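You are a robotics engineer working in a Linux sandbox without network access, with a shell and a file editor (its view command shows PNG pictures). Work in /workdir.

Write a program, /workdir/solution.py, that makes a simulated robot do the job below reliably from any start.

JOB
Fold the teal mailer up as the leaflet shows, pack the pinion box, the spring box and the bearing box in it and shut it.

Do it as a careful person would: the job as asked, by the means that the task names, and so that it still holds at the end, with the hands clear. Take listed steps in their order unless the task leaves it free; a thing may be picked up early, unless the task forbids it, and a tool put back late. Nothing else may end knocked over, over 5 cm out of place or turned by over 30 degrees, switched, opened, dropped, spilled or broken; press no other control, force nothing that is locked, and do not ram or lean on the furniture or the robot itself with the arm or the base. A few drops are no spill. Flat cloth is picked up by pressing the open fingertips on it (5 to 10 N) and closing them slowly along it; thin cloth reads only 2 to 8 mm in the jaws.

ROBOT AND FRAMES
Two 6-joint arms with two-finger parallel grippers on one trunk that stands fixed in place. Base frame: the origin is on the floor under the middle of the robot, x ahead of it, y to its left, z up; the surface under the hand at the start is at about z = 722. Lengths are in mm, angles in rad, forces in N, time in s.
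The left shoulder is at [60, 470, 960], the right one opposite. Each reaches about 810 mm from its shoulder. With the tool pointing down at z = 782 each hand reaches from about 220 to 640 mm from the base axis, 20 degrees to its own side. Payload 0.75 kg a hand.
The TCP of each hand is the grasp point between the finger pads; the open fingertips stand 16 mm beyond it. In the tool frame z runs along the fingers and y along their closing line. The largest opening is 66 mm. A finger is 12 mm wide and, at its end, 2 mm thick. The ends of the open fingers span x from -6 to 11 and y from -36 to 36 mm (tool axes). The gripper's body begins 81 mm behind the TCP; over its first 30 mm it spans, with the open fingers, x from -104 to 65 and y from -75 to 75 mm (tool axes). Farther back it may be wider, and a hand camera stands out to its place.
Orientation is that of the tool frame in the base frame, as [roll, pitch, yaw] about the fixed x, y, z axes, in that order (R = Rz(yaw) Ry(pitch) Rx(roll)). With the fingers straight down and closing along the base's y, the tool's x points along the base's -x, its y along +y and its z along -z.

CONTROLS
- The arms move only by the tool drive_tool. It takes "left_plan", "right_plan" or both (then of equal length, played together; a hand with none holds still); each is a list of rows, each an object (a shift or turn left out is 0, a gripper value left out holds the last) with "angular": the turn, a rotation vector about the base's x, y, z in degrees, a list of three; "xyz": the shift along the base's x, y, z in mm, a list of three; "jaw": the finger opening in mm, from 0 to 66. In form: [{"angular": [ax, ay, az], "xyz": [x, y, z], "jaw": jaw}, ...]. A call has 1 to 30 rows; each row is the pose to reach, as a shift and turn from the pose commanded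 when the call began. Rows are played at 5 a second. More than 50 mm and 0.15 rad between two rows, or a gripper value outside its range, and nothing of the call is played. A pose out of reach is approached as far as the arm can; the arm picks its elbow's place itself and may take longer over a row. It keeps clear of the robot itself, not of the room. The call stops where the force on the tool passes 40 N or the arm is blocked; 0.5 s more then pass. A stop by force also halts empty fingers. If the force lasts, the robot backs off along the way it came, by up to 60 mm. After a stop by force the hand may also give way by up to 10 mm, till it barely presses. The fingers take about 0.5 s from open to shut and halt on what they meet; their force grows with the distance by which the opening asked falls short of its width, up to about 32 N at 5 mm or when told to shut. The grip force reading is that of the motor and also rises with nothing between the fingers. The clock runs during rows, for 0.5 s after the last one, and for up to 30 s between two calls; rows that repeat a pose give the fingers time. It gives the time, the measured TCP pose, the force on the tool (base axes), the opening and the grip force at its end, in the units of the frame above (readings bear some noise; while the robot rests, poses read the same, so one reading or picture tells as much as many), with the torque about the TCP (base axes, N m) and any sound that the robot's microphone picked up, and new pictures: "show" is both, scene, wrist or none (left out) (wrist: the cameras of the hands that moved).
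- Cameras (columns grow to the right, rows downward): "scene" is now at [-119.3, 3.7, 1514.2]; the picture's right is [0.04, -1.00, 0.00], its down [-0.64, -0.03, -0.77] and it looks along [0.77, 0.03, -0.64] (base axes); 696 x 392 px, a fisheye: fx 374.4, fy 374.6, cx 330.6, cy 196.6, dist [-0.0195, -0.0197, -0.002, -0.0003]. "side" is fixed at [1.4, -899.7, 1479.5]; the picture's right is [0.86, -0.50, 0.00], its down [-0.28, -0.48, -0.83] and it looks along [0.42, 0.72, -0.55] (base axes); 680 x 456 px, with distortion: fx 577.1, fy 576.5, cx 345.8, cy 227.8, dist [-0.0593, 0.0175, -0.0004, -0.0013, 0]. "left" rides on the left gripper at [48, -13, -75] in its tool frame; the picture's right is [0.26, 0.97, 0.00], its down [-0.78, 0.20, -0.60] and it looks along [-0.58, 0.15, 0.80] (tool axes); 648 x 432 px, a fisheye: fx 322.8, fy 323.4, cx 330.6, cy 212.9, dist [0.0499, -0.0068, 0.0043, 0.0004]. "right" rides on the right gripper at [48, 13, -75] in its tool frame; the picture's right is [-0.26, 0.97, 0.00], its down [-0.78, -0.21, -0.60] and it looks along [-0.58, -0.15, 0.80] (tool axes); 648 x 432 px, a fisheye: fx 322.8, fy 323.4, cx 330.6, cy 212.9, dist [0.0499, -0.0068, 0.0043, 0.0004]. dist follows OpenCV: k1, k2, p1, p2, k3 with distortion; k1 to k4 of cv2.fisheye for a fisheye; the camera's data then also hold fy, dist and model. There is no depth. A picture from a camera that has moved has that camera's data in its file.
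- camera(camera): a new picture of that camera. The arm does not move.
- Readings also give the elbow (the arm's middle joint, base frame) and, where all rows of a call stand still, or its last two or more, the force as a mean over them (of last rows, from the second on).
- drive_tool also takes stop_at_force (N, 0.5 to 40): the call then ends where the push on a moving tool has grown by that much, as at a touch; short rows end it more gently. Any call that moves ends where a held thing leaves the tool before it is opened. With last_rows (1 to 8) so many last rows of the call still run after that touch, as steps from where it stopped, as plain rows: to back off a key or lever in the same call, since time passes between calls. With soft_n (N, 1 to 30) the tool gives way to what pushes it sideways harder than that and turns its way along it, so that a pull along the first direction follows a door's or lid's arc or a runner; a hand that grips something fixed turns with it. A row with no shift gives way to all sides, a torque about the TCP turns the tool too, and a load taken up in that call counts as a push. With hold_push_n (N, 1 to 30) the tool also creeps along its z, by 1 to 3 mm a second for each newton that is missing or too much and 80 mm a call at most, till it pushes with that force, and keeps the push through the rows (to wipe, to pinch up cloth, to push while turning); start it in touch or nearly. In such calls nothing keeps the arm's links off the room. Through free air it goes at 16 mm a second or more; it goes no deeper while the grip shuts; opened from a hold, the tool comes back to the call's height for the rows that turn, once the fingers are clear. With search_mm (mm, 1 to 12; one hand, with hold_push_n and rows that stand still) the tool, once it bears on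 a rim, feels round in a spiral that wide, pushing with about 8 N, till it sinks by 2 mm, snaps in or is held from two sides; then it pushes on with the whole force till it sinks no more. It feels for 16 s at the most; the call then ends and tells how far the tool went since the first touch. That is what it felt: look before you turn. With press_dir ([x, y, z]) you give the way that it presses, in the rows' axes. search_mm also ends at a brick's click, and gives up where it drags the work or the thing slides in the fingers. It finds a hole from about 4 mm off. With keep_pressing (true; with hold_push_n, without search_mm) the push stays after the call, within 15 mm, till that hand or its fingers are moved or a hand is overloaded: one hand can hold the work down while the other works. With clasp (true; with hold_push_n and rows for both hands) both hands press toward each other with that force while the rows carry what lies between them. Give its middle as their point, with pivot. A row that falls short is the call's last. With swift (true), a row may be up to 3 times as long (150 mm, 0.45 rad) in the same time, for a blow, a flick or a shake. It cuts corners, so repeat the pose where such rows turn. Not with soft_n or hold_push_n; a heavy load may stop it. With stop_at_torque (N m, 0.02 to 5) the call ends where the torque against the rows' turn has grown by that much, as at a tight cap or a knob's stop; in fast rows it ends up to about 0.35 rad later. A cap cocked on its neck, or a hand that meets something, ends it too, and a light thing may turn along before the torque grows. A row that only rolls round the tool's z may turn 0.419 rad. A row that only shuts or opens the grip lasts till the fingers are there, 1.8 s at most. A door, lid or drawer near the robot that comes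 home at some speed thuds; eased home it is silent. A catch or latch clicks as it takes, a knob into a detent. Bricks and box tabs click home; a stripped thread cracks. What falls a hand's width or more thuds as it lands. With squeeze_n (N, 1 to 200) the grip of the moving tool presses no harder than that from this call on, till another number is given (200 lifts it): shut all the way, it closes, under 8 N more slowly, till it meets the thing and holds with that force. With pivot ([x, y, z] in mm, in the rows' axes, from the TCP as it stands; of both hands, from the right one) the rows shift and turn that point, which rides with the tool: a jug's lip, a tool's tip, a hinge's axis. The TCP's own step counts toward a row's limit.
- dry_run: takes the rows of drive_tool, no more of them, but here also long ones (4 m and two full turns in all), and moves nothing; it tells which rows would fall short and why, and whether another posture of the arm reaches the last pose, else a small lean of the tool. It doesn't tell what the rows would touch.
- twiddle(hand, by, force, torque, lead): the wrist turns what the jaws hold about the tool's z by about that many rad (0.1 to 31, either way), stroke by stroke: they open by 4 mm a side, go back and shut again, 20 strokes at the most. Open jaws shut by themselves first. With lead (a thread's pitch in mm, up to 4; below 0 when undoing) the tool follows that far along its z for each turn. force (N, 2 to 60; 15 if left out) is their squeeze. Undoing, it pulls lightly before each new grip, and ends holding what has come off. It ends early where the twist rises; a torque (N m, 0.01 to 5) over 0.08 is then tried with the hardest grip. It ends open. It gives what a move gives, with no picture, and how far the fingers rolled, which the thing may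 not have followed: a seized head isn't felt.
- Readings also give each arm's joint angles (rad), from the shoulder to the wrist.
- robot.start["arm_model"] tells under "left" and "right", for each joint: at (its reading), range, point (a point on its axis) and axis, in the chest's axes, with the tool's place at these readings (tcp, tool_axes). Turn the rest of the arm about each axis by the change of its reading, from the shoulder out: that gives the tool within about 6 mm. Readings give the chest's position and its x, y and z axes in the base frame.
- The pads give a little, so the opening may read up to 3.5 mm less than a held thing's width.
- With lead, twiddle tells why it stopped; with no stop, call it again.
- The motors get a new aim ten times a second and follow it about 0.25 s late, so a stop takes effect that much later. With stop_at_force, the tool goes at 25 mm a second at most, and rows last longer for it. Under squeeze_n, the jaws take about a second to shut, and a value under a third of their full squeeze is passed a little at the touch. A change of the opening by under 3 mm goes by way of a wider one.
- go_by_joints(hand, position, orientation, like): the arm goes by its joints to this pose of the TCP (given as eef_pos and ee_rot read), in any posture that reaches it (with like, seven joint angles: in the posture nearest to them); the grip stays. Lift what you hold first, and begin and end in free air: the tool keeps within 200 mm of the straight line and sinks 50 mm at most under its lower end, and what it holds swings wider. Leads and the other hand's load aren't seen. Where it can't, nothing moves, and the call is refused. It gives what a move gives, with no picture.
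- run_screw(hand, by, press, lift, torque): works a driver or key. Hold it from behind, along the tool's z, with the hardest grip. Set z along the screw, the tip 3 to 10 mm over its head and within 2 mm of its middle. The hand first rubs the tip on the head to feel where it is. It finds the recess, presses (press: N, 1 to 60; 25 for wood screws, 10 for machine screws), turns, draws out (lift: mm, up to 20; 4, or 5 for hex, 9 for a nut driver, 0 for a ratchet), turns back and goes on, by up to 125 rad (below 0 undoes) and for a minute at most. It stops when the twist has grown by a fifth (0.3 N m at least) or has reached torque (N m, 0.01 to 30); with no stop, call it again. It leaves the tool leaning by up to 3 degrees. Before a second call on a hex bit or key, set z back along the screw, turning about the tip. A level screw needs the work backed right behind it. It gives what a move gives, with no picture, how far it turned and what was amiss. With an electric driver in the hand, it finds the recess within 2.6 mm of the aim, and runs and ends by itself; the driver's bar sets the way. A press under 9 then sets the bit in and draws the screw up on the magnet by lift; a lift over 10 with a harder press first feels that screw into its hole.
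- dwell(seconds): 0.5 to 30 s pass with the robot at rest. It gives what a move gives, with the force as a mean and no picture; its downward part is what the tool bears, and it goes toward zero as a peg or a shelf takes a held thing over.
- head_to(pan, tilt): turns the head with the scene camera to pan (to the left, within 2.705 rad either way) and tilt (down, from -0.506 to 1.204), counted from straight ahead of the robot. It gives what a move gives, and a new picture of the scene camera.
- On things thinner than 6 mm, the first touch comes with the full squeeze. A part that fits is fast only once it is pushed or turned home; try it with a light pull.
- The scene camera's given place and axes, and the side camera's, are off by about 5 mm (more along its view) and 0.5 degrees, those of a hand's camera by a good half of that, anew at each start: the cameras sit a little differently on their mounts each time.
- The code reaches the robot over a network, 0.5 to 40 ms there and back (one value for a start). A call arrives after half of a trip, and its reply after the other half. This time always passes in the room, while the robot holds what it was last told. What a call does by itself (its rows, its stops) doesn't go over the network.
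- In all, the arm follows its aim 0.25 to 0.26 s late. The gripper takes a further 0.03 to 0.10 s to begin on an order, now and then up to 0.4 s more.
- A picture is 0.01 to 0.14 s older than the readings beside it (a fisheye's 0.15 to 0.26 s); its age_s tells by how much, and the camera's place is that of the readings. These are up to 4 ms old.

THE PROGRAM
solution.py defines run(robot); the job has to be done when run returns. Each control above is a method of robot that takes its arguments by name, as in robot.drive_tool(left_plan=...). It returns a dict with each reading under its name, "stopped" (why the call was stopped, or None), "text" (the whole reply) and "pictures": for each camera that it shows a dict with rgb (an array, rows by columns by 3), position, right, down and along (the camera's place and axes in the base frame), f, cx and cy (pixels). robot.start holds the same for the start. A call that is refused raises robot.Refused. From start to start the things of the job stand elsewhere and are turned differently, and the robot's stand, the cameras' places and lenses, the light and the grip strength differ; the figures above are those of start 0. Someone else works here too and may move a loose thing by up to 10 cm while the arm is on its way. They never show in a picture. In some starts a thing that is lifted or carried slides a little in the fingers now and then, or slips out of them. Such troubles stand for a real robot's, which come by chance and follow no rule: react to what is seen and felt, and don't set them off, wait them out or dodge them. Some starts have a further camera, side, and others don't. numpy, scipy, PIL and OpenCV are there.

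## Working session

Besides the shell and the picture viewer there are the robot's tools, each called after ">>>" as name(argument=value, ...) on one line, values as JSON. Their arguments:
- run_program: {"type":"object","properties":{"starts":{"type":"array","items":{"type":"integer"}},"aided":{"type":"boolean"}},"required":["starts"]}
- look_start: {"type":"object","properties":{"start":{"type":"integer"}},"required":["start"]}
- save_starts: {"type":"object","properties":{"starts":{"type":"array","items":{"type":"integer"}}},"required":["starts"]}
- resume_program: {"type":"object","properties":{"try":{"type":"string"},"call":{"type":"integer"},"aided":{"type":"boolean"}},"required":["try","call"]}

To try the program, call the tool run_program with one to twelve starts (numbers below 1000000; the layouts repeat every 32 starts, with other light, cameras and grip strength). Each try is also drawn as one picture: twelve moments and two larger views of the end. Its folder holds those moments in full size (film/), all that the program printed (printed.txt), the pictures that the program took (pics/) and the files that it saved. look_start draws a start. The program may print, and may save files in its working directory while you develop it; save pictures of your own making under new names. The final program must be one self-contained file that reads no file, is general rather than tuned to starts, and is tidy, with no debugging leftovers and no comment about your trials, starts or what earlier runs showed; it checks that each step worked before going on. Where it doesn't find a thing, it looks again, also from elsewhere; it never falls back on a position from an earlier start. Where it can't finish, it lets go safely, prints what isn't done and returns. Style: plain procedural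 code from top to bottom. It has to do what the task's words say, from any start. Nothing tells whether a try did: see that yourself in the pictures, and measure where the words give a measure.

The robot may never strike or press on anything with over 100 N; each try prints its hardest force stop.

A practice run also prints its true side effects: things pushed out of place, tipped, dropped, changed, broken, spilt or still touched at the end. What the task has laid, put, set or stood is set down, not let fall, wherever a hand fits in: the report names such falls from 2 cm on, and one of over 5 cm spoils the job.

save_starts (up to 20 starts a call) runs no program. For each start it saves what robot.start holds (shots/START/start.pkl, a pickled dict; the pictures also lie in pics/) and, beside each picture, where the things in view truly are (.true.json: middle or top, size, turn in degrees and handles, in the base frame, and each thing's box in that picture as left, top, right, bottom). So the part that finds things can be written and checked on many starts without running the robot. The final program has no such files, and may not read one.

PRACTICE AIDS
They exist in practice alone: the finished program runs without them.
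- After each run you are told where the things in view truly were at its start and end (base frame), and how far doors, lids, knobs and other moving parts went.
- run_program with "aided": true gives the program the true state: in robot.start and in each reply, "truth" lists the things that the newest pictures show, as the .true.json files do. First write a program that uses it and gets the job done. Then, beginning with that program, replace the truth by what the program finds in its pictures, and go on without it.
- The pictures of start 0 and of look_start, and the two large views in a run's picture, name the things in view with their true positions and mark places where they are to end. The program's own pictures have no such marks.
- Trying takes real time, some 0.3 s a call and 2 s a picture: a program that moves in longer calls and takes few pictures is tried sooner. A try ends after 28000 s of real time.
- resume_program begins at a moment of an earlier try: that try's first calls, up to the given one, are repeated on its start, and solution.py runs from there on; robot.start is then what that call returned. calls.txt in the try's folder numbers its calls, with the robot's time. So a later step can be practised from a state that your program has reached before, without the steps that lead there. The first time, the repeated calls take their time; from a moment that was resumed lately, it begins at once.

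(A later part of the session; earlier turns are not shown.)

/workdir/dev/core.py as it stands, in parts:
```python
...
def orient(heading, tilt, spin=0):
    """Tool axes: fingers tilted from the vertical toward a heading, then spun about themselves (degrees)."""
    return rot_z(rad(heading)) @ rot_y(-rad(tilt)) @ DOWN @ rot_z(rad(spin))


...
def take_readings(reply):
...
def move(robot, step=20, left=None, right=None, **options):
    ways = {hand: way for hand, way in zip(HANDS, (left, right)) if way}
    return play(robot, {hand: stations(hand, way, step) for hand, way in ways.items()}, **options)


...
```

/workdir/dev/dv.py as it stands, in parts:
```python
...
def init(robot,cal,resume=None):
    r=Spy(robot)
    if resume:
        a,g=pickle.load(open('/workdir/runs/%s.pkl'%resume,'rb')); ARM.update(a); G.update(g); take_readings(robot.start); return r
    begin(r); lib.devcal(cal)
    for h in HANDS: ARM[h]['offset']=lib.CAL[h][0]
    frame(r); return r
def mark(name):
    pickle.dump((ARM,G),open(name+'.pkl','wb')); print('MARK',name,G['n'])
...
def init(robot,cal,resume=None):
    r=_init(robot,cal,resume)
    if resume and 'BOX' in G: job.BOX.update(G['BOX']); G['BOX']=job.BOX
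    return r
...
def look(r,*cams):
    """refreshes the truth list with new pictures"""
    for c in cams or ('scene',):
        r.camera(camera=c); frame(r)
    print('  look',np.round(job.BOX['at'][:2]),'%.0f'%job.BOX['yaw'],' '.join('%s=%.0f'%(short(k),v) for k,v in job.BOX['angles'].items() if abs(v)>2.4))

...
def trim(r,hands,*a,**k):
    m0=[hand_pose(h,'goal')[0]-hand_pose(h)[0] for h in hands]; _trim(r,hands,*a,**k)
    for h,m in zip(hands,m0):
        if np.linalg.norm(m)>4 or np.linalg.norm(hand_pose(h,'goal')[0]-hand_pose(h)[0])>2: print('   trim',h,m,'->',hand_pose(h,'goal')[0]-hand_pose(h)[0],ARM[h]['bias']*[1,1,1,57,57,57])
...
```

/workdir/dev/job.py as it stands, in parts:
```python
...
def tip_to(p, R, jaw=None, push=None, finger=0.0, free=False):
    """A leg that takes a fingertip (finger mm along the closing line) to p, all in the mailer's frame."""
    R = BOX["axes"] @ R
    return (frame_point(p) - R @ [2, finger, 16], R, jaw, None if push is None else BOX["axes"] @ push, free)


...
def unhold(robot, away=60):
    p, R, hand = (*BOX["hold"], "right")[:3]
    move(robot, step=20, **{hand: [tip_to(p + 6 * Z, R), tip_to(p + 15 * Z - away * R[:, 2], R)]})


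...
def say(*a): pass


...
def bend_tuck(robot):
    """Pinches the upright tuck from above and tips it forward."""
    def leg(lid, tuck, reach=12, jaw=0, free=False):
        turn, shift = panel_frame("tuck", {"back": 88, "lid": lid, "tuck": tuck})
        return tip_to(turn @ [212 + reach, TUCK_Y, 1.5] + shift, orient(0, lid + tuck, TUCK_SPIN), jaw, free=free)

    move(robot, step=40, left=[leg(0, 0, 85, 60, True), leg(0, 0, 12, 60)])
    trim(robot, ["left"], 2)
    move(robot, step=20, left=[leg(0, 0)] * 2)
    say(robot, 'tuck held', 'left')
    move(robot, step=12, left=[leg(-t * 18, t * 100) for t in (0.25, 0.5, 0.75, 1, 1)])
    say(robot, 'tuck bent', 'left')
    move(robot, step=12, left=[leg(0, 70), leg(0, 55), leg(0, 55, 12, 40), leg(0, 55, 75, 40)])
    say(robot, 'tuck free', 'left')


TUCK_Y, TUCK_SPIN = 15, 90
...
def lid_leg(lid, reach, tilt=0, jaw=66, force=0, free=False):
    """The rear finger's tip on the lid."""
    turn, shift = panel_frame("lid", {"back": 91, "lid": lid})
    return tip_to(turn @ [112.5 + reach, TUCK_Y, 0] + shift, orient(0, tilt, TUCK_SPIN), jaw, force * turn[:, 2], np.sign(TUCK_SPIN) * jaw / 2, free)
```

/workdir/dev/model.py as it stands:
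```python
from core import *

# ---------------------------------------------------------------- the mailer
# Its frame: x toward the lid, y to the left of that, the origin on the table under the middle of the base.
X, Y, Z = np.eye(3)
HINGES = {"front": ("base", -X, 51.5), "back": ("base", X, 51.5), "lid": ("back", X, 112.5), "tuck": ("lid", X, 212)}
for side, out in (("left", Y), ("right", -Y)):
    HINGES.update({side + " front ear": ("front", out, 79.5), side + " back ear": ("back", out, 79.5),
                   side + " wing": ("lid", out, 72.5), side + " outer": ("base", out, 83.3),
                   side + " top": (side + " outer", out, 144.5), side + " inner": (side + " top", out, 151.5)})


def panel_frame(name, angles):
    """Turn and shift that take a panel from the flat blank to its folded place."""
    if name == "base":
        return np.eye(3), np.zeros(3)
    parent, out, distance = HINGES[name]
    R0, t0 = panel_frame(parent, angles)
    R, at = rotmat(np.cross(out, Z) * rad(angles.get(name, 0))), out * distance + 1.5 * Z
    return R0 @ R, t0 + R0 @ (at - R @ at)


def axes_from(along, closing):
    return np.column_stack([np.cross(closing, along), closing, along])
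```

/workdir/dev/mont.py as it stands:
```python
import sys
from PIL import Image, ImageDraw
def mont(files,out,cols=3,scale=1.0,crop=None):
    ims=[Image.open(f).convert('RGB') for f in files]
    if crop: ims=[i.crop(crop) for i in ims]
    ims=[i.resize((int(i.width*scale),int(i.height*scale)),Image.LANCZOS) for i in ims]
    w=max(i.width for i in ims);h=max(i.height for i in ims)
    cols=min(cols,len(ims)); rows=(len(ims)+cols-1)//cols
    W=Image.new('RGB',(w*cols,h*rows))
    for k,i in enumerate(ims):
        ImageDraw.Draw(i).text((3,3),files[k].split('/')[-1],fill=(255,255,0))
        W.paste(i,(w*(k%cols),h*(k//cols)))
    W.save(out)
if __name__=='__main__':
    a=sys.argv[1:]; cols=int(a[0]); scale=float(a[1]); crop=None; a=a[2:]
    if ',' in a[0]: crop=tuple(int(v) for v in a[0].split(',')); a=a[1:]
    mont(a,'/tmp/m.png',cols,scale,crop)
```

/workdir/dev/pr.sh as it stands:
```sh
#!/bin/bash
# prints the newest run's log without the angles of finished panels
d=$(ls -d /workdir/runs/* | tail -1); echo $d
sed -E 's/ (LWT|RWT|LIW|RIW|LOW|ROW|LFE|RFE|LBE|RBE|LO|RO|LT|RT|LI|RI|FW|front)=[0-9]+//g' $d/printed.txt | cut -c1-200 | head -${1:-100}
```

>>> resume_program(try="056_start7", call=303, aided=true)

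```text
start 7: the program crashed; ended at 696 s after 23 calls; force stops 1, the hardest at 40 N; side effects: mailer lid is still touched; mailer right roll is still touched; picture: runs/058_start7/film.png
truly, at the start (base frame, mm): teal mailer middle [361.0, 133.0, 723.0], turned -87.0 degrees; pinion box middle [329.0, -163.0, 734.0], turned -90.0 degrees; teal mailer inside top [365.0, 134.0, 725.0], turned -87.0 degrees; spring box middle [409.0, -164.0, 734.0], turned -90.0 degrees; bearing box middle [487.0, -165.0, 734.0], turned -90.0 degrees; order tray middle [409.0, -164.0, 728.0], turned -90.0 degrees; teal mailer right inner wall middle [372.0, -47.0, 723.0], turned to -0.0 degrees (shut 90.0, open 0.0); green club t-shirt middle [417.0, -344.0, 748.0], its own corners (two of the hem, then the upper outer ends) [[523.0, -395.0, 724.0], [429.0, -300.0, 724.0], [426.0, -331.0, 728.0], [461.0, -433.0, 723.0]], the middle of its top edge [351.0, -328.0, 726.0], 22% lying open; teal mailer right wall top middle [370.0, -14.0, 723.0], turned to -0.0 degrees (shut 90.0, open 0.0); teal mailer right outer wall middle [368.0, 20.0, 723.0], turned to -0.0 degrees (shut 90.0, open 0.0); teal mailer front wall middle [280.0, 129.0, 723.0], turned to 0.0 degrees (shut 90.0, open 0.0); teal mailer right back ear middle [448.0, 36.0, 723.0], turned to 0.0 degrees (shut 90.0, open 0.0); teal mailer right front ear middle [287.0, 27.0, 723.0], turned to -0.0 degrees (shut 90.0, open 0.0); teal mailer left front ear middle [275.0, 231.0, 723.0], turned to -0.0 degrees (shut 90.0, open 0.0); teal mailer back wall middle [443.0, 138.0, 723.0], turned to -0.0 degrees (shut 90.0, open 0.0); teal mailer left outer wall middle [355.0, 247.0, 723.0], turned to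 -0.0 degrees (shut 90.0, open 0.0)
truly, at the end (base frame, mm): teal mailer middle [406.0, 83.0, 723.0], turned -73.0 degrees; pinion box middle [351.0, -151.0, 734.0], turned -90.0 degrees; teal mailer inside top [409.0, 84.0, 725.0], turned -73.0 degrees; spring box middle [411.0, 84.0, 733.0], turned -162.0 degrees; bearing box middle [409.0, 85.0, 749.0], turned -163.0 degrees; teal mailer right wall top middle [429.0, 7.0, 784.0], turned to 94.3 degrees (shut 90.0, open 0.0); teal mailer lid middle [430.0, 91.0, 828.0], turned to 27.7 degrees (shut 90.0, open 0.0); teal mailer right lid wing middle [433.0, 18.0, 818.0], turned to 96.4 degrees (shut 90.0, open 0.0); teal mailer right outer wall middle [430.0, 3.0, 754.0], turned to 90.3 degrees (shut 90.0, open 0.0); teal mailer right front ear middle [400.0, -3.0, 754.0], turned to 89.8 degrees (shut 90.0, open 0.0); teal mailer right inner wall middle [428.0, 10.0, 754.0], turned to 85.0 degrees (shut 90.0, open 0.0); teal mailer tuck flap middle [384.0, 76.0, 883.0], turned to 36.4 degrees (shut 90.0, open 0.0); teal mailer left lid wing middle [391.0, 151.0, 818.0], turned to 96.9 degrees (shut 90.0, open 0.0); teal mailer left wall top middle [382.0, 159.0, 784.0], turned to 94.1 degrees (shut 90.0, open 0.0); teal mailer front wall middle [355.0, 67.0, 754.0], turned to 86.8 degrees (shut 90.0, open 0.0); teal mailer back wall middle [454.0, 98.0, 754.0], turned to 91.3 degrees (shut 90.0, open 0.0)
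truly, parts that move: teal mailer right inner wall turns from 90 (shut) to 0 (open) degrees: -0 at the start, -0 to 86 on the way, 85 at the end; teal mailer right wall top turns from 90 (shut) to 0 (open) degrees: -0 at the start, -0 to 94.6 on the way, 94.3 at the end; teal mailer right outer wall turns from 90 (shut) to 0 (open) degrees: -0 at the start, -0 to 90.3 on the way, 90.3 at the end; teal mailer front wall turns from 90 (shut) to 0 (open) degrees: 0 at the start, 0 to 86.9 on the way, 86.8 at the end; teal mailer right back ear turns from 90 (shut) to 0 (open) degrees: 0 at the start, 0 to 0 on the way, 0 at the end; teal mailer right front ear turns from 90 (shut) to 0 (open) degrees: -0 at the start, -0 to 89.8 on the way, 89.8 at the end; teal mailer left front ear turns from 90 (shut) to 0 (open) degrees: -0 at the start, -0 to -0 on the way, -0 at the end; teal mailer back wall turns from 90 (shut) to 0 (open) degrees: -0 at the start, -0 to 91.3 on the way, 91.3 at the end
0,0) 
(38, 75, 32, 5, 66, 3) [  6.8  13.8 157.6] F [ 4 -3 17] j66 TF=39 RWT=95 ROW=90 RIW=85 RFE=90 RLW=96 lid=10 LLW=97 FW=87 BW=88 LWT=94 box(0,0,0) 
(40, 95, 32, 5, 66, 4) [ 18.7  13.6 156.7] F [-6 16 29] j66 RWT=95 TF=39 ROW=90 RIW=85 RFE=90 RLW=96 lid=4 LLW=97 FW=87 BW=88 LWT=94 box(0,0,0) 
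(42, 114, 32, 5, 60, 4) [ 13.4  19.  112.8] F [ 3 -1  3] j60 RWT=95 lid=6 ROW=90 RIW=85 RFE=90 TF=39 RLW=96 LLW=97 LWT=94 BW=91 FW=87 box(0,0,0) 
(50, 114, 32, 10, 48, 4) [  7.5  20.  105.5] F [ 9 -7 -2] j46 RWT=95 lid=21 ROW=90 RLW=96 RIW=85 RFE=90 TF=40 LLW=97 LWT=94 BW=91 LIW=85 box(-2,0,1) 
(58, 113, 32, 15, 46, 3) [ 1.  19.  98.6] F [ 9 -2  2] j48 RWT=95 lid=28 RLW=96 ROW=90 RFE=90 RIW=85 TF=37 LLW=97 LWT=94 BW=91 FW=87 box(-3,1,1) 
(65, 108, 26, 15, 48, 2) [-0.6 18.2 94.2] F [ 4  4 10] j50 RWT=95 lid=31 RLW=96 ROW=90 RFE=90 RIW=85 LLW=97 TF=35 LWT=94 BW=91 FW=87 box(-3,-0,2) 
  look [410.  83.] 15 LBE=90 RO=90 RFE=90 RT=95 front=87 LW=97 LO=90 RI=85 LT=94 back=91 RBE=90 LI=85 RW=96 tuck=35 lid=31 LFE=90
MARK d 322
(68, 62, 10, 66, 1) [-11.1  18.2  90.3] F [ 4 11  8] j66 RWT=95 RLW=96 lid=34 ROW=90 RFE=90 RIW=85 TF=42 LLW=97 LWT=94 FW=87 BW=91 box(-4,1,2) 
(78, 68, 5, 66, 2) [-10.   17.9  93.4] F [ 6  7 19] j66 RWT=95 lid=32 RLW=96 ROW=90 RFE=90 RIW=85 TF=39 LLW=97 LWT=94 FW=87 BW=91 box(-4,1,2) 
(90, 72, 0, 66, 4) [-8.7 17.6 96.2] F [ 1 16 32] j66 RWT=94 lid=30 RLW=96 ROW=90 RFE=90 RIW=85 TF=34 LLW=97 LWT=94 FW=87 BW=91 box(-4,1,2) 
   NOTE 326 stopped in row 1 (left hand): the force on the tool passed its limit at 40 N (the readings are from after the stop); the commanded pose is now the measured one
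Traceback (most recent call last):
  File "solution.py", line 15, in run
    move(r, step=10, left=[lid_leg(*st)]); say(r, str(st), 'left')
    ~~~~^^^^^^^^^^^^^^^^^^^^^^^^^^^^^^^^^
  File "/workdir/dev/core.py", line 203, in move
    return play(robot, {hand: stations(hand, way, step) for hand, way in ways.items()}, **options)
  File "/workdir/dev/core.py", line 197, in play
    raise Trouble(reply["stopped"] or [l for l in reply["text"].split("\n") if "out of reach" in l][0])
core.Trouble: stopped in row 1 (left hand): the force on the tool passed its limit at 40 N (the readings are from after the stop); the commanded pose is now the measured one
```

```bash
cd /workdir; dev/pr.sh | head -14
```

```text
/workdir/runs/058_start7
tuck held [ 58.8  12.2 173.6] F [ 1 -2  2] j2 RLW=96 lid=4 LLW=97 BW=85 box(0,0,0) 
tuck bent [ 73.3  12.  160.1] F [-5 12  7] j2 TF=97 lid=-11 LLW=97 RLW=96 BW=85 box(1,-0,0) 
tuck free [ -0.4  14.  208.2] F [  2 -10  -4] j40 TF=48 RLW=96 BW=85 LLW=97 box(1,-0,0) 
  look [413.  84.] 13 LW=97 back=85 RW=96 tuck=48
MARK a 310
(0, 58, 30, 0) [ 56.7  13.4 178.4] F [ 13 -15   0] j66 TF=39 RLW=96 LLW=97 BW=85 box(0,0,0) 
(15, 60, 30, 0, 66, 1) [ 29.3  13.4 167. ] F [ 11 -15   0] j66 TF=39 RLW=96 LLW=97 BW=85 box(0,0,0) 
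(30, 62, 30, 0, 66, 1) [ 11.   14.2 162. ] F [ 8 -7  8] j66 TF=39 RLW=96 lid=8 LLW=97 BW=88 box(0,0,0) 
(38, 75, 32, 5, 66, 3) [  6.8  13.8 157.6] F [ 4 -3 17] j66 TF=39 RLW=96 lid=10 LLW=97 BW=88 box(0,0,0) 
(40, 95, 32, 5, 66, 4) [ 18.7  13.6 156.7] F [-6 16 29] j66 TF=39 RLW=96 lid=4 LLW=97 BW=88 box(0,0,0) 
(42, 114, 32, 5, 60, 4) [ 13.4  19.  112.8] F [ 3 -1  3] j60 lid=6 TF=39 RLW=96 LLW=97 BW=91 box(0,0,0) 
(50, 114, 32, 10, 48, 4) [  7.5  20.  105.5] F [ 9 -7 -2] j46 lid=21 RLW=96 TF=40 LLW=97 BW=91 box(-2,0,1) 
(58, 113, 32, 15, 46, 3) [ 1.  19.  98.6] F [ 9 -2  2] j48 lid=28 RLW=96 TF=37 LLW=97 BW=91 box(-3,1,1) 
```

```bash
cd /workdir; sed -i 's/leg(0, 70), leg(0, 55), leg(0, 55, 12, 40), leg(0, 55, 75, 40)/leg(0, 72), leg(0, 70, 12, 44), leg(0, 62, 12, 44), leg(0, 60, 75, 44)/' dev/job.py
cat > solution.py <<'E'
import sys; sys.path.insert(0,'/workdir/dev')
from dv import *
from job import *
from dv import say, trim
def run(robot):
    r=init(robot,7,'056_start7/c'); h='left'
    bend_tuck(r); look(r,'side'); mark('a')
    leg = tuck_leg
    move(r, step=30, left=[tip_to([10,15,250],orient(0,20,90),66), tip_to([118,15,235],orient(0,0,90),66), leg(-22,45,8,0)])
    trim(r, ["left"], 2)
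    for st in ((0,45,8,0),(20,45,8,0,66,1),(36,45,10,0,66,1),(38,52,30,0,66,1),(38,75,32,5,66,3),(40,95,32,5,66,4),(42,114,32,5,60,4),(50,114,32,10,48,4),(58,113,32,15,46,3),(65,108,26,15,48,2)):
        move(r, step=10, left=[leg(*st)]); say(r, str(st), 'left')
    look(r,'side'); mark('d')
    for st in ((68,62,10,66,1),(78,68,5,66,2),(90,72,0,66,4),(92,72,0,66,10)):
        move(r, step=10, left=[lid_leg(*st)]); say(r, str(st), 'left')
    look(r,'side'); mark('e')
    move(r,step=10,left=[tip_to([-20,15,120],orient(0,0,90),66,finger=33)]); say(r,'off',h); look(r,'side'); unhold(r)
    take_readings(r.dwell(seconds=10)); look(r,'side')
E
```

```text
(no output)
```

>>> resume_program(try="056_start7", call=303, aided=true)

```text
start 7: the program crashed; ended at 676 s after 5 calls; force stops 0; side effects: mailer right roll is still touched; picture: runs/059_start7/film.png
truly, at the start (base frame, mm): teal mailer middle [361.0, 133.0, 723.0], turned -87.0 degrees; pinion box middle [329.0, -163.0, 734.0], turned -90.0 degrees; teal mailer inside top [365.0, 134.0, 725.0], turned -87.0 degrees; spring box middle [409.0, -164.0, 734.0], turned -90.0 degrees; bearing box middle [487.0, -165.0, 734.0], turned -90.0 degrees; order tray middle [409.0, -164.0, 728.0], turned -90.0 degrees; teal mailer right inner wall middle [372.0, -47.0, 723.0], turned to -0.0 degrees (shut 90.0, open 0.0); green club t-shirt middle [417.0, -344.0, 748.0], its own corners (two of the hem, then the upper outer ends) [[523.0, -395.0, 724.0], [429.0, -300.0, 724.0], [426.0, -331.0, 728.0], [461.0, -433.0, 723.0]], the middle of its top edge [351.0, -328.0, 726.0], 22% lying open; teal mailer right wall top middle [370.0, -14.0, 723.0], turned to -0.0 degrees (shut 90.0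, open 0.0); teal mailer right outer wall middle [368.0, 20.0, 723.0], turned to -0.0 degrees (shut 90.0, open 0.0); teal mailer front wall middle [280.0, 129.0, 723.0], turned to 0.0 degrees (shut 90.0, open 0.0); teal mailer right back ear middle [448.0, 36.0, 723.0], turned to 0.0 degrees (shut 90.0, open 0.0); teal mailer right front ear middle [287.0, 27.0, 723.0], turned to -0.0 degrees (shut 90.0, open 0.0); teal mailer left front ear middle [275.0, 231.0, 723.0], turned to -0.0 degrees (shut 90.0, open 0.0); teal mailer back wall middle [443.0, 138.0, 723.0], turned to -0.0 degrees (shut 90.0, open 0.0); teal mailer left outer wall middle [355.0, 247.0, 723.0], turned to -0.0 degrees (shut 90.0, open 0.0)
truly, at the end (base frame, mm): teal mailer middle [413.0, 84.0, 723.0], turned -77.0 degrees; pinion box middle [351.0, -151.0, 734.0], turned -90.0 degrees; teal mailer inside top [417.0, 84.0, 725.0], turned -77.0 degrees; spring box middle [418.0, 84.0, 733.0], turned -167.0 degrees; bearing box middle [416.0, 86.0, 749.0], turned -168.0 degrees; teal mailer right wall top middle [431.0, 6.0, 784.0], turned to 94.6 degrees (shut 90.0, open 0.0); teal mailer right outer wall middle [432.0, 3.0, 754.0], turned to 90.2 degrees (shut 90.0, open 0.0); teal mailer right inner wall middle [430.0, 9.0, 754.0], turned to 84.8 degrees (shut 90.0, open 0.0); teal mailer right front ear middle [401.0, -1.0, 754.0], turned to 89.8 degrees (shut 90.0, open 0.0); teal mailer right back ear middle [462.0, 13.0, 754.0], turned to 89.7 degrees (shut 90.0, open 0.0); teal mailer tuck flap middle [456.0, 94.0, 903.0], turned to 48.7 degrees (shut 90.0, open 0.0); teal mailer right lid wing middle [465.0, 24.0, 836.0], turned to 96.5 degrees (shut 90.0, open 0.0); teal mailer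 front wall middle [361.0, 72.0, 754.0], turned to 86.9 degrees (shut 90.0, open 0.0); teal mailer back wall middle [466.0, 96.0, 754.0], turned to 85.0 degrees (shut 90.0, open 0.0); teal mailer lid middle [471.0, 97.0, 834.0], turned to 1.3 degrees (shut 90.0, open 0.0); teal mailer left lid wing middle [434.0, 160.0, 836.0], turned to 96.9 degrees (shut 90.0, open 0.0)
truly, parts that move: teal mailer right inner wall turns from 90 (shut) to 0 (open) degrees: -0 at the start, -0 to 84.9 on the way, 84.8 at the end; teal mailer right wall top turns from 90 (shut) to 0 (open) degrees: -0 at the start, -0 to 94.6 on the way, 94.6 at the end; teal mailer right outer wall turns from 90 (shut) to 0 (open) degrees: -0 at the start, -0 to 90.3 on the way, 90.2 at the end; teal mailer front wall turns from 90 (shut) to 0 (open) degrees: 0 at the start, 0 to 86.9 on the way, 86.9 at the end; teal mailer right back ear turns from 90 (shut) to 0 (open) degrees: 0 at the start, 0 to 89.9 on the way, 89.7 at the end; teal mailer right front ear turns from 90 (shut) to 0 (open) degrees: -0 at the start, -0 to 89.8 on the way, 89.8 at the end; teal mailer left front ear turns from 90 (shut) to 0 (open) degrees: -0 at the start, -0 to -0 on the way, -0 at the end; teal mailer back wall turns from 90 (shut) to 0 (open) degrees: -0 at the start, -0 to 85 on the way, 85 at the end
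tuck held [ 58.8  14.5 171.7] F [-2  5  2] j2 RWT=95 ROW=90 RIW=85 RFE=90 RBE=90 RLW=96 lid=4 LLW=97 FW=87 BW=85 box(0,0,0) 
tuck bent [ 75.7  13.8 159.8] F [-5 12  6] j2 TF=98 RWT=95 ROW=90 RIW=85 RFE=90 lid=-11 RBE=90 LLW=97 RLW=96 FW=87 BW=85 box(1,-0,0) 
tuck free [ -4.6  14.4 200.8] F [  1 -10  -5] j44 RWT=95 ROW=90 RIW=85 RFE=90 RBE=90 TF=49 RLW=96 FW=87 BW=85 LLW=97 box(1,-0,0) 
  look [413.  84.] 13 LBE=90 RO=90 RFE=90 RT=95 front=87 LW=97 LO=90 RI=85 LT=94 back=85 RBE=90 LI=85 RW=96 tuck=49 LFE=90
MARK a 308
Traceback (most recent call last):
  File "solution.py", line 9, in run
    move(r, step=30, left=[tip_to([10,15,250],orient(0,20,90),66), tip_to([118,15,235],orient(0,0,90),66), leg(-22,45,8,0)])
    ~~~~^^^^^^^^^^^^^^^^^^^^^^^^^^^^^^^^^^^^^^^^^^^^^^^^^^^^^^^^^^^^^^^^^^^^^^^^^^^^^^^^^^^^^^^^^^^^^^^^^^^^^^^^^^^^^^^^^^^^
  File "/workdir/dev/core.py", line 203, in move
    return play(robot, {hand: stations(hand, way, step) for hand, way in ways.items()}, **options)
                              ~~~~~~~~^^^^^^^^^^^^^^^^^
  File "/workdir/dev/core.py", line 144, in stations
    q = q0 + (q1 - q0) * t if free else joints_for(hand, P0 + (P1 - P0) * t, rotmat(turn * t) @ R0, q)
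                                        ~~~~~~~~~~^^^^^^^^^^^^^^^^^^^^^^^^^^^^^^^^^^^^^^^^^^^^^^^^^^^^
  File "/workdir/dev/core.py", line 124, in joints_for
    raise Trouble("the %s hand cannot reach %s" % (hand, np.round(P)))
core.Trouble: the left hand cannot reach [525. 123. 973.]
```

```bash
cd /workdir; dev/pr.sh | head -14
```

```text
/workdir/runs/059_start7
tuck held [ 58.8  14.5 171.7] F [-2  5  2] j2 RLW=96 lid=4 LLW=97 BW=85 box(0,0,0) 
tuck bent [ 75.7  13.8 159.8] F [-5 12  6] j2 TF=98 lid=-11 LLW=97 RLW=96 BW=85 box(1,-0,0) 
tuck free [ -4.6  14.4 200.8] F [  1 -10  -5] j44 TF=49 RLW=96 BW=85 LLW=97 box(1,-0,0) 
  look [413.  84.] 13 LW=97 back=85 RW=96 tuck=49
MARK a 308
Traceback (most recent call last):
  File "solution.py", line 9, in run
    move(r, step=30, left=[tip_to([10,15,250],orient(0,20,90),66), tip_to([118,15,235],orient(0,0,90),66), leg(-22,45,8,0)])
    ~~~~^^^^^^^^^^^^^^^^^^^^^^^^^^^^^^^^^^^^^^^^^^^^^^^^^^^^^^^^^^^^^^^^^^^^^^^^^^^^^^^^^^^^^^^^^^^^^^^^^^^^^^^^^^^^^^^^^^^^
```

```bash
cd /workdir; cat > solution.py <<'E'
import sys; sys.path.insert(0,'/workdir/dev')
from dv import *
from job import *
from dv import say, trim
def run(robot):
    r=init(robot,7,'059_start7/a'); h='left'
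    leg = tuck_leg
    move(r, step=30, left=[tip_to([0,15,235],orient(0,30,90),66), tip_to([50,15,225],orient(0,20,90),66,finger=-33), leg(-12,49,28,20)])
    trim(r, ["left"], 2)
    for st in ((5,49,28,15),(22,49,28,10,66,1),(36,52,30,5,66,1),(38,75,32,5,66,3),(40,95,32,5,66,4),(42,114,32,5,60,4),(50,114,32,10,48,4),(58,113,32,15,46,3),(65,108,26,15,48,2)):
        move(r, step=10, left=[leg(*st)]); say(r, str(st), 'left')
    look(r,'side'); mark('d')
    for st in ((68,62,10,66,1),(78,68,5,66,2),(90,72,0,66,4),(92,72,0,66,10)):
        move(r, step=10, left=[lid_leg(*st)]); say(r, str(st), 'left')
    look(r,'side'); mark('e')
    move(r,step=10,left=[tip_to([-20,15,160],orient(0,0,90),66,finger=33)]); say(r,'off',h); look(r,'side'); unhold(r)
    take_readings(r.dwell(seconds=10)); look(r,'side')
E
```

```text
(no output)
```

>>> resume_program(try="059_start7", call=308, aided=true)

```text
start 7: the program ran to its end; ended at 708 s after 21 calls; force stops 0; side effects: none; picture: runs/060_start7/film.png
truly, at the start (base frame, mm): teal mailer middle [361.0, 133.0, 723.0], turned -87.0 degrees; pinion box middle [329.0, -163.0, 734.0], turned -90.0 degrees; teal mailer inside top [365.0, 134.0, 725.0], turned -87.0 degrees; spring box middle [409.0, -164.0, 734.0], turned -90.0 degrees; bearing box middle [487.0, -165.0, 734.0], turned -90.0 degrees; order tray middle [409.0, -164.0, 728.0], turned -90.0 degrees; teal mailer right inner wall middle [372.0, -47.0, 723.0], turned to -0.0 degrees (shut 90.0, open 0.0); green club t-shirt middle [417.0, -344.0, 748.0], its own corners (two of the hem, then the upper outer ends) [[523.0, -395.0, 724.0], [429.0, -300.0, 724.0], [426.0, -331.0, 728.0], [461.0, -433.0, 723.0]], the middle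 of its top edge [351.0, -328.0, 726.0], 22% lying open; teal mailer right wall top middle [370.0, -14.0, 723.0], turned to -0.0 degrees (shut 90.0, open 0.0); teal mailer right outer wall middle [368.0, 20.0, 723.0], turned to -0.0 degrees (shut 90.0, open 0.0); teal mailer front wall middle [280.0, 129.0, 723.0], turned to 0.0 degrees (shut 90.0, open 0.0); teal mailer right back ear middle [448.0, 36.0, 723.0], turned to 0.0 degrees (shut 90.0, open 0.0); teal mailer right front ear middle [287.0, 27.0, 723.0], turned to -0.0 degrees (shut 90.0, open 0.0); teal mailer left front ear middle [275.0, 231.0, 723.0], turned to -0.0 degrees (shut 90.0, open 0.0); teal mailer back wall middle [443.0, 138.0, 723.0], turned to -0.0 degrees (shut 90.0, open 0.0); teal mailer left outer wall middle [355.0, 247.0, 723.0], turned to -0.0 degrees (shut 90.0, open 0.0)
truly, at the end (base frame, mm): teal mailer middle [408.0, 83.0, 723.0], turned -74.0 degrees; pinion box middle [351.0, -151.0, 734.0], turned -90.0 degrees; teal mailer inside top [412.0, 84.0, 725.0], turned -74.0 degrees; spring box middle [413.0, 84.0, 733.0], turned -164.0 degrees; bearing box middle [411.0, 86.0, 749.0], turned -165.0 degrees; teal mailer tuck flap middle [360.0, 70.0, 847.0], turned to 53.3 degrees (shut 90.0, open 0.0); teal mailer right lid wing middle [425.0, 15.0, 802.0], turned to 94.9 degrees (shut 90.0, open 0.0); teal mailer right wall top middle [430.0, 6.0, 784.0], turned to 94.7 degrees (shut 90.0, open 0.0); teal mailer lid middle [421.0, 87.0, 818.0], turned to 46.3 degrees (shut 90.0, open 0.0); teal mailer right outer wall middle [431.0, 3.0, 754.0], turned to 89.6 degrees (shut 90.0, open 0.0); teal mailer right front ear middle [401.0, -2.0, 753.0], turned to 89.5 degrees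 (shut 90.0, open 0.0); teal mailer right inner wall middle [429.0, 10.0, 754.0], turned to 84.6 degrees (shut 90.0, open 0.0); teal mailer left lid wing middle [387.0, 151.0, 802.0], turned to 93.6 degrees (shut 90.0, open 0.0); teal mailer left wall top middle [386.0, 160.0, 784.0], turned to 93.8 degrees (shut 90.0, open 0.0); teal mailer front wall middle [357.0, 69.0, 754.0], turned to 88.0 degrees (shut 90.0, open 0.0); order tray middle [410.0, -162.0, 728.0], turned -91.0 degrees
truly, parts that move: teal mailer right inner wall turns from 90 (shut) to 0 (open) degrees: -0 at the start, -0 to 84.9 on the way, 84.6 at the end; teal mailer right wall top turns from 90 (shut) to 0 (open) degrees: -0 at the start, -0 to 94.7 on the way, 94.7 at the end; teal mailer right outer wall turns from 90 (shut) to 0 (open) degrees: -0 at the start, -0 to 90.3 on the way, 89.6 at the end; teal mailer front wall turns from 90 (shut) to 0 (open) degrees: 0 at the start, 0 to 88 on the way, 88 at the end; teal mailer right back ear turns from 90 (shut) to 0 (open) degrees: 0 at the start, 0 to 89.9 on the way, 89.5 at the end; teal mailer right front ear turns from 90 (shut) to 0 (open) degrees: -0 at the start, -0 to 89.8 on the way, 89.5 at the end; teal mailer left front ear turns from 90 (shut) to 0 (open) degrees: -0 at the start, -0 to -0 on the way, -0 at the end; teal mailer back wall turns from 90 (shut) to 0 (open) degrees: -0 at the start, -0 to 91.3 on the way, 91.3 at the end
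W=90 RIW=85 RFE=90 RLW=96 RBE=90 lid=7 FW=87 LLW=97 BW=90 box(0,0,0) 
(22, 49, 28, 10, 66, 1) [ 24.7  16.2 171.1] F [  9 -12   1] j66 RWT=95 TF=59 ROW=90 RIW=85 RFE=90 RLW=96 RBE=90 lid=18 LLW=97 FW=87 BW=91 box(0,0,0) 
(36, 52, 30, 5, 66, 1) [ -0.2  15.4 147.9] F [2 0 5] j66 RWT=95 RLW=96 TF=66 ROW=90 RIW=85 RFE=90 RBE=90 lid=32 LLW=97 FW=87 BW=91 box(0,0,0) 
(38, 75, 32, 5, 66, 3) [ -5.7  15.5 131.7] F [0 0 6] j66 RWT=95 RLW=96 TF=80 ROW=90 RIW=85 RFE=90 lid=38 RBE=90 LLW=97 FW=87 LWT=94 box(0,0,0) 
(40, 95, 32, 5, 66, 4) [ -6.5  15.1 116.2] F [-7  6  4] j66 RWT=95 RLW=96 TF=96 lid=43 ROW=90 RIW=85 RFE=90 RBE=90 LLW=97 LWT=94 FW=87 box(0,0,0) 
(42, 114, 32, 5, 60, 4) [ -2.5  16.2 105.7] F [-2  3  3] j60 TF=116 RWT=95 lid=32 RLW=96 ROW=90 RIW=85 RFE=90 RBE=90 LLW=97 LWT=94 FW=87 box(0,0,0) 
(50, 114, 32, 10, 48, 4) [ -2.5  15.8 100. ] F [  8 -14  -1] j47 TF=127 RWT=95 lid=35 RLW=95 ROW=90 RIW=85 RFE=90 RBE=90 LLW=94 LWT=94 FW=87 box(0,0,0) 
(58, 113, 32, 15, 46, 3) [-6.8 16.1 94.3] F [ 5 -5  1] j46 TF=128 RWT=95 RLW=95 lid=42 ROW=90 RIW=85 RFE=90 RBE=90 LLW=94 LWT=94 FW=87 box(-1,0,1) 
(65, 108, 26, 15, 48, 2) [-12.2  15.4  87.3] F [ 3 -2  7] j49 RWT=95 TF=124 RLW=95 lid=50 ROW=90 RIW=85 RFE=90 RBE=90 LLW=94 LWT=94 FW=87 box(-1,0,1) 
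  look [412.  84.] 14 LBE=90 RO=90 RFE=90 RT=95 front=87 LW=94 LO=90 RI=85 LT=94 back=85 RBE=90 LI=85 RW=95 tuck=124 lid=50 LFE=90
MARK d 319
(68, 62, 10, 66, 1) [-27.2  16.6  82.8] F [0 9 3] j66 RWT=95 RLW=95 TF=97 lid=57 ROW=90 RFE=90 RIW=85 RBE=90 LLW=94 FW=87 LWT=94 box(-4,1,2) 
(78, 68, 5, 66, 2) [-41.3  16.1  73.2] F [-1  8  3] j66 RWT=95 RLW=95 TF=70 ROW=90 RFE=90 lid=76 RIW=85 FW=87 RBE=90 LLW=94 LWT=94 box(-4,1,2) 
(90, 72, 0, 66, 4) [-44.6  15.8  67.6] F [-3 10 12] j66 RWT=95 RLW=95 ROW=90 RFE=90 RIW=85 TF=42 lid=85 FW=87 RBE=90 LLW=94 LWT=94 box(-4,1,2) 
(92, 72, 0, 66, 10) [-44.6  15.6  66.1] F [-3  8 22] j66 RWT=95 RLW=95 ROW=90 RFE=90 RIW=85 TF=28 lid=86 FW=87 RBE=90 LLW=94 LWT=94 box(-4,1,2) 
  look [408.  84.] 16 LBE=90 RO=90 RFE=90 RT=95 front=87 LW=94 LO=90 RI=85 LT=94 back=85 RBE=90 LI=85 RW=95 tuck=28 lid=86 LFE=90
MARK e 324
off [-52.3  14.7 157.9] F [ 0  1 -6] j66 RWT=95 RLW=95 ROW=90 RFE=90 RIW=85 TF=53 RBE=90 lid=46 FW=88 BW=91 LLW=94 box(0,0,0) 
  look [408.  84.] 16 LBE=90 RO=90 RFE=90 RT=95 front=88 LW=94 LO=90 RI=85 LT=94 back=91 RBE=90 LI=85 RW=95 tuck=53 lid=46 LFE=90
  look [408.  83.] 16 LBE=90 RO=90 RFE=90 RT=95 front=88 LW=94 LO=90 RI=85 LT=94 back=91 RBE=90 LI=85 RW=95 tuck=53 lid=46 LFE=90
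```

```bash
cd /workdir; dev/pr.sh | head -12
```

```text
/workdir/runs/060_start7
(5, 49, 28, 15) [ 52.   16.1 188.3] F [ 3 -4 -2] j66 TF=50 RLW=96 lid=7 LLW=97 BW=90 box(0,0,0) 
(22, 49, 28, 10, 66, 1) [ 24.7  16.2 171.1] F [  9 -12   1] j66 TF=59 RLW=96 lid=18 LLW=97 BW=91 box(0,0,0) 
(36, 52, 30, 5, 66, 1) [ -0.2  15.4 147.9] F [2 0 5] j66 RLW=96 TF=66 lid=32 LLW=97 BW=91 box(0,0,0) 
(38, 75, 32, 5, 66, 3) [ -5.7  15.5 131.7] F [0 0 6] j66 RLW=96 TF=80 lid=38 LLW=97 box(0,0,0) 
(40, 95, 32, 5, 66, 4) [ -6.5  15.1 116.2] F [-7  6  4] j66 RLW=96 TF=96 lid=43 LLW=97 box(0,0,0) 
(42, 114, 32, 5, 60, 4) [ -2.5  16.2 105.7] F [-2  3  3] j60 TF=116 lid=32 RLW=96 LLW=97 box(0,0,0) 
(50, 114, 32, 10, 48, 4) [ -2.5  15.8 100. ] F [  8 -14  -1] j47 TF=127 lid=35 RLW=95 LLW=94 box(0,0,0) 
(58, 113, 32, 15, 46, 3) [-6.8 16.1 94.3] F [ 5 -5  1] j46 TF=128 RLW=95 lid=42 LLW=94 box(-1,0,1) 
(65, 108, 26, 15, 48, 2) [-12.2  15.4  87.3] F [ 3 -2  7] j49 TF=124 RLW=95 lid=50 LLW=94 box(-1,0,1) 
  look [412.  84.] 14 LW=94 back=85 RW=95 tuck=124 lid=50
MARK d 319
```

```bash
cd /workdir; cat >> dev/job.py <<'E'


def corner_leg(lid, tuck, reach, span, gap=0.0, force=2):
    """The front finger on the tuck and the rear finger on the lid, with the lid's front edge between them."""
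    angles = {"back": 88, "lid": lid, "tuck": tuck}
    (R1, t1), (R2, t2) = panel_frame("tuck", angles), panel_frame("lid", angles)
    front, rear = R1 @ [212 + reach, TUCK_Y, 0] + t1, R2 @ [112.5 + span, TUCK_Y, -gap] + t2
    line = rear - front
    return tip_to((front + rear) / 2, orient(0, np.degrees(np.arctan2(line[2], line[0])), TUCK_SPIN), np.linalg.norm(line), -force * Z)
E
cat > solution.py <<'E'
import sys; sys.path.insert(0,'/workdir/dev')
from dv import *
from job import *
from dv import say, trim
def run(robot):
    r=init(robot,7,'059_start7/a'); h='left'
    leg = tuck_leg
    move(r, step=30, left=[tip_to([0,15,235],orient(0,30,90),66), tip_to([50,15,225],orient(0,20,90),66,finger=-33), leg(-12,49,28,20)])
    trim(r, ["left"], 2)
    move(r, step=12, left=[leg(*st) for st in ((5,49,28,15),(22,49,28,10,66,1),(36,52,28,3,66,1),(42,75,28,-3,62,2))]); say(r,'75',h)
    for st in ((49,96,28,54),(53,108,28,60),(58,115,28,62),(66,115,26,64),(73,110,22,66)):
        move(r, step=8, left=[corner_leg(*st)]); say(r, str(st), 'left')
    look(r,'side'); mark('d')
    for st in ((72,66,15,60,2),(80,70,5,66,3),(90,74,0,66,4),(92,74,0,66,10)):
        move(r, step=10, left=[lid_leg(*st)]); say(r, str(st), 'left')
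    look(r,'side'); mark('e')
    move(r,step=10,left=[tip_to([-20,15,160],orient(0,0,90),66,finger=33)]); say(r,'off',h); look(r,'side'); unhold(r)
    take_readings(r.dwell(seconds=10)); look(r,'side')
E
```

```text
(no output)
```

>>> resume_program(try="059_start7", call=308, aided=true)

```text
start 7: the program ran to its end; ended at 708 s after 19 calls; force stops 0; side effects: none; picture: runs/061_start7/film.png
truly, at the start (base frame, mm): teal mailer middle [361.0, 133.0, 723.0], turned -87.0 degrees; pinion box middle [329.0, -163.0, 734.0], turned -90.0 degrees; teal mailer inside top [365.0, 134.0, 725.0], turned -87.0 degrees; spring box middle [409.0, -164.0, 734.0], turned -90.0 degrees; bearing box middle [487.0, -165.0, 734.0], turned -90.0 degrees; order tray middle [409.0, -164.0, 728.0], turned -90.0 degrees; teal mailer right inner wall middle [372.0, -47.0, 723.0], turned to -0.0 degrees (shut 90.0, open 0.0); green club t-shirt middle [417.0, -344.0, 748.0], its own corners (two of the hem, then the upper outer ends) [[523.0, -395.0, 724.0], [429.0, -300.0, 724.0], [426.0, -331.0, 728.0], [461.0, -433.0, 723.0]], the middle of its top edge [351.0, -328.0, 726.0], 22% lying open; teal mailer right wall top middle [370.0, -14.0, 723.0], turned to -0.0 degrees (shut 90.0, open 0.0); teal mailer right outer wall middle [368.0, 20.0, 723.0], turned to -0.0 degrees (shut 90.0, open 0.0); teal mailer front wall middle [280.0, 129.0, 723.0], turned to 0.0 degrees (shut 90.0, open 0.0); teal mailer right back ear middle [448.0, 36.0, 723.0], turned to 0.0 degrees (shut 90.0, open 0.0); teal mailer right front ear middle [287.0, 27.0, 723.0], turned to -0.0 degrees (shut 90.0, open 0.0); teal mailer left front ear middle [275.0, 231.0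, 723.0], turned to -0.0 degrees (shut 90.0, open 0.0); teal mailer back wall middle [443.0, 138.0, 723.0], turned to -0.0 degrees (shut 90.0, open 0.0); teal mailer left outer wall middle [355.0, 247.0, 723.0], turned to -0.0 degrees (shut 90.0, open 0.0)
truly, at the end (base frame, mm): teal mailer middle [414.0, 84.0, 723.0], turned -77.0 degrees; pinion box middle [351.0, -151.0, 734.0], turned -90.0 degrees; teal mailer inside top [417.0, 85.0, 725.0], turned -77.0 degrees; spring box middle [418.0, 84.0, 733.0], turned -167.0 degrees; bearing box middle [417.0, 86.0, 749.0], turned -168.0 degrees; teal mailer right wall top middle [431.0, 6.0, 784.0], turned to 94.8 degrees (shut 90.0, open 0.0); teal mailer right outer wall middle [432.0, 2.0, 754.0], turned to 89.6 degrees (shut 90.0, open 0.0); teal mailer right inner wall middle [430.0, 9.0, 754.0], turned to 84.5 degrees (shut 90.0, open 0.0); teal mailer right lid wing middle [430.0, 16.0, 760.0], turned to 96.1 degrees (shut 90.0, open 0.0); teal mailer lid middle [414.0, 84.0, 782.0], turned to 91.3 degrees (shut 90.0, open 0.0); teal mailer left wall top middle [396.0, 162.0, 784.0], turned to 93.9 degrees (shut 90.0, open 0.0); teal mailer front wall middle [362.0, 72.0, 754.0], turned to 86.6 degrees (shut 90.0, open 0.0); teal mailer tuck flap middle [366.0, 73.0, 753.0], turned to 88.2 degrees (shut 90.0, open 0.0); order tray middle [410.0, -162.0, 728.0], turned -91.0 degrees; teal mailer left lid wing middle [399.0, 152.0, 760.0], turned to 96.1 degrees (shut 90.0, open 0.0); teal mailer left front ear middle [366.0, 155.0, 754.0], turned to 89.4 degrees (shut 90.0, open 0.0)
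truly, parts that move: teal mailer right inner wall turns from 90 (shut) to 0 (open) degrees: -0 at the start, -0 to 85 on the way, 84.5 at the end; teal mailer right wall top turns from 90 (shut) to 0 (open) degrees: -0 at the start, -0 to 94.9 on the way, 94.8 at the end; teal mailer right outer wall turns from 90 (shut) to 0 (open) degrees: -0 at the start, -0 to 90.3 on the way, 89.6 at the end; teal mailer front wall turns from 90 (shut) to 0 (open) degrees: 0 at the start, 0 to 86.9 on the way, 86.6 at the end; teal mailer right back ear turns from 90 (shut) to 0 (open) degrees: 0 at the start, 0 to 89.7 on the way, 89.5 at the end; teal mailer right front ear turns from 90 (shut) to 0 (open) degrees: -0 at the start, -0 to -0 on the way, -0 at the end; teal mailer left front ear turns from 90 (shut) to 0 (open) degrees: -0 at the start, -0 to 89.4 on the way, 89.4 at the end; teal mailer back wall turns from 90 (shut) to 0 (open) degrees: -0 at the start, -0 to 91.3 on the way, 91.3 at the end
75 [-11.3  14.1 123.1] F [-8 11  3] j62 RWT=95 RLW=96 TF=76 ROW=90 RIW=85 lid=42 RBE=90 LLW=97 LWT=94 FW=87 BW=91 box(0,0,0) 
(49, 96, 28, 54) [-17.2  12.2 105.2] F [-10  13   7] j54 RWT=94 RLW=96 TF=91 lid=46 ROW=90 RIW=85 RBE=90 LLW=97 LWT=94 FW=87 BW=91 box(0,0,0) 
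(53, 108, 28, 60) [-15.6  12.  100.5] F [ 3 -7  0] j44 RWT=95 TF=112 RLW=96 lid=48 ROW=90 RIW=85 RBE=90 LLW=97 LWT=94 FW=87 BW=91 box(-1,0,0) 
   NOTE 313 stopped in row 2 (left hand): the held thing left the tool; the commanded pose is now the measured one
(58, 115, 28, 62) [-16.4  11.9  93.2] F [ 0 -3 -1] j38 RWT=95 RLW=96 TF=122 lid=55 ROW=90 RIW=84 RBE=90 LLW=96 FW=87 LWT=94 LIW=85 box(1,-0,0) 
(66, 115, 26, 64) [-19.4  12.   84.9] F [  4 -11   1] j37 RWT=95 TF=122 RLW=96 lid=62 ROW=90 RIW=84 RBE=90 LLW=96 FW=87 LWT=94 LIW=85 box(1,-0,0) 
(73, 110, 22, 66) [-22.2  11.9  76.7] F [ 1 -4  7] j36 RWT=95 TF=123 RLW=96 lid=70 ROW=90 RIW=84 RBE=90 FW=87 LLW=96 LWT=94 LFE=89 box(1,-0,0) 
  look [414.  84.] 13 LBE=90 RO=90 RFE=90 RT=95 front=87 LW=96 LO=90 RI=84 LT=94 back=85 RBE=90 LI=85 RW=96 tuck=123 lid=70 LFE=89
MARK d 317
(72, 66, 15, 60, 2) [-32.4  15.3  72.3] F [-1  7  4] j60 RWT=95 RLW=96 TF=101 lid=72 ROW=90 RIW=84 FW=87 RBE=90 LLW=96 LWT=94 LFE=89 box(0,0,0) 
(80, 70, 5, 66, 3) [-45.3  17.7  65.1] F [-4  9  4] j66 RWT=95 RLW=96 TF=93 ROW=90 RIW=84 lid=86 FW=87 RBE=90 LLW=96 LWT=94 LFE=89 box(0,0,0) 
(90, 74, 0, 66, 4) [-48.1  17.6  61.5] F [-4 10 10] j66 RWT=95 ROW=90 RLW=96 RIW=84 FW=87 TF=88 lid=91 RBE=90 LFE=89 LWT=94 LLW=96 box(0,0,0) 
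(92, 74, 0, 66, 10) [-47.7  17.5  61.3] F [-3  6 21] j65 RWT=95 ROW=90 RLW=96 RIW=84 FW=87 TF=88 lid=91 RBE=90 LFE=89 LWT=94 LLW=96 box(0,0,0) 
  look [414.  84.] 13 LBE=90 RO=90 RFE=90 RT=95 front=87 LW=96 LO=90 RI=84 LT=94 back=85 RBE=90 LI=85 RW=96 tuck=88 lid=91 LFE=89
MARK e 322
off [-49.8  18.4 154. ] F [-1  0 -5] j66 RWT=95 RLW=96 ROW=90 RIW=84 RBE=90 lid=91 TF=88 FW=87 BW=91 LWT=94 LLW=96 box(0,0,0) 
  look [414.  84.] 13 LBE=90 RO=90 RFE=90 RT=95 front=87 LW=96 LO=90 RI=84 LT=94 back=91 RBE=90 LI=85 RW=96 tuck=88 lid=91 LFE=89
  look [414.  84.] 13 LBE=90 RO=90 RFE=90 RT=95 front=87 LW=96 LO=90 RI=84 LT=94 back=91 RBE=90 LI=85 RW=96 tuck=88 lid=91 LFE=89
```

```bash
cd /workdir; dev/pr.sh | head -8
```

```text
/workdir/runs/061_start7
75 [-11.3  14.1 123.1] F [-8 11  3] j62 RLW=96 TF=76 lid=42 LLW=97 BW=91 box(0,0,0) 
(49, 96, 28, 54) [-17.2  12.2 105.2] F [-10  13   7] j54 RLW=96 TF=91 lid=46 LLW=97 BW=91 box(0,0,0) 
(53, 108, 28, 60) [-15.6  12.  100.5] F [ 3 -7  0] j44 TF=112 RLW=96 lid=48 LLW=97 BW=91 box(-1,0,0) 
   NOTE 313 stopped in row 2 (left hand): the held thing left the tool; the commanded pose is now the measured one
(58, 115, 28, 62) [-16.4  11.9  93.2] F [ 0 -3 -1] j38 RLW=96 TF=122 lid=55 LLW=96 box(1,-0,0) 
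(66, 115, 26, 64) [-19.4  12.   84.9] F [  4 -11   1] j37 TF=122 RLW=96 lid=62 LLW=96 box(1,-0,0) 
(73, 110, 22, 66) [-22.2  11.9  76.7] F [ 1 -4  7] j36 TF=123 RLW=96 lid=70 LLW=96 box(1,-0,0) 
```

```bash
cd /workdir
cp solution.py dev/lid_ok.py; grep -n "heard" runs/061_start7/texts.txt; ls runs/061_start7/pics/*.png; python3 dev/mont.py 2 2 200,100,480,340 $(ls runs/061_start7/pics/*side.png | sed -n '1p;3p')
```

```text
runs/061_start7/pics/380_side.png
runs/061_start7/pics/389_side.png
runs/061_start7/pics/394_side.png
runs/061_start7/pics/396_side.png
runs/061_start7/pics/399_side.png
```

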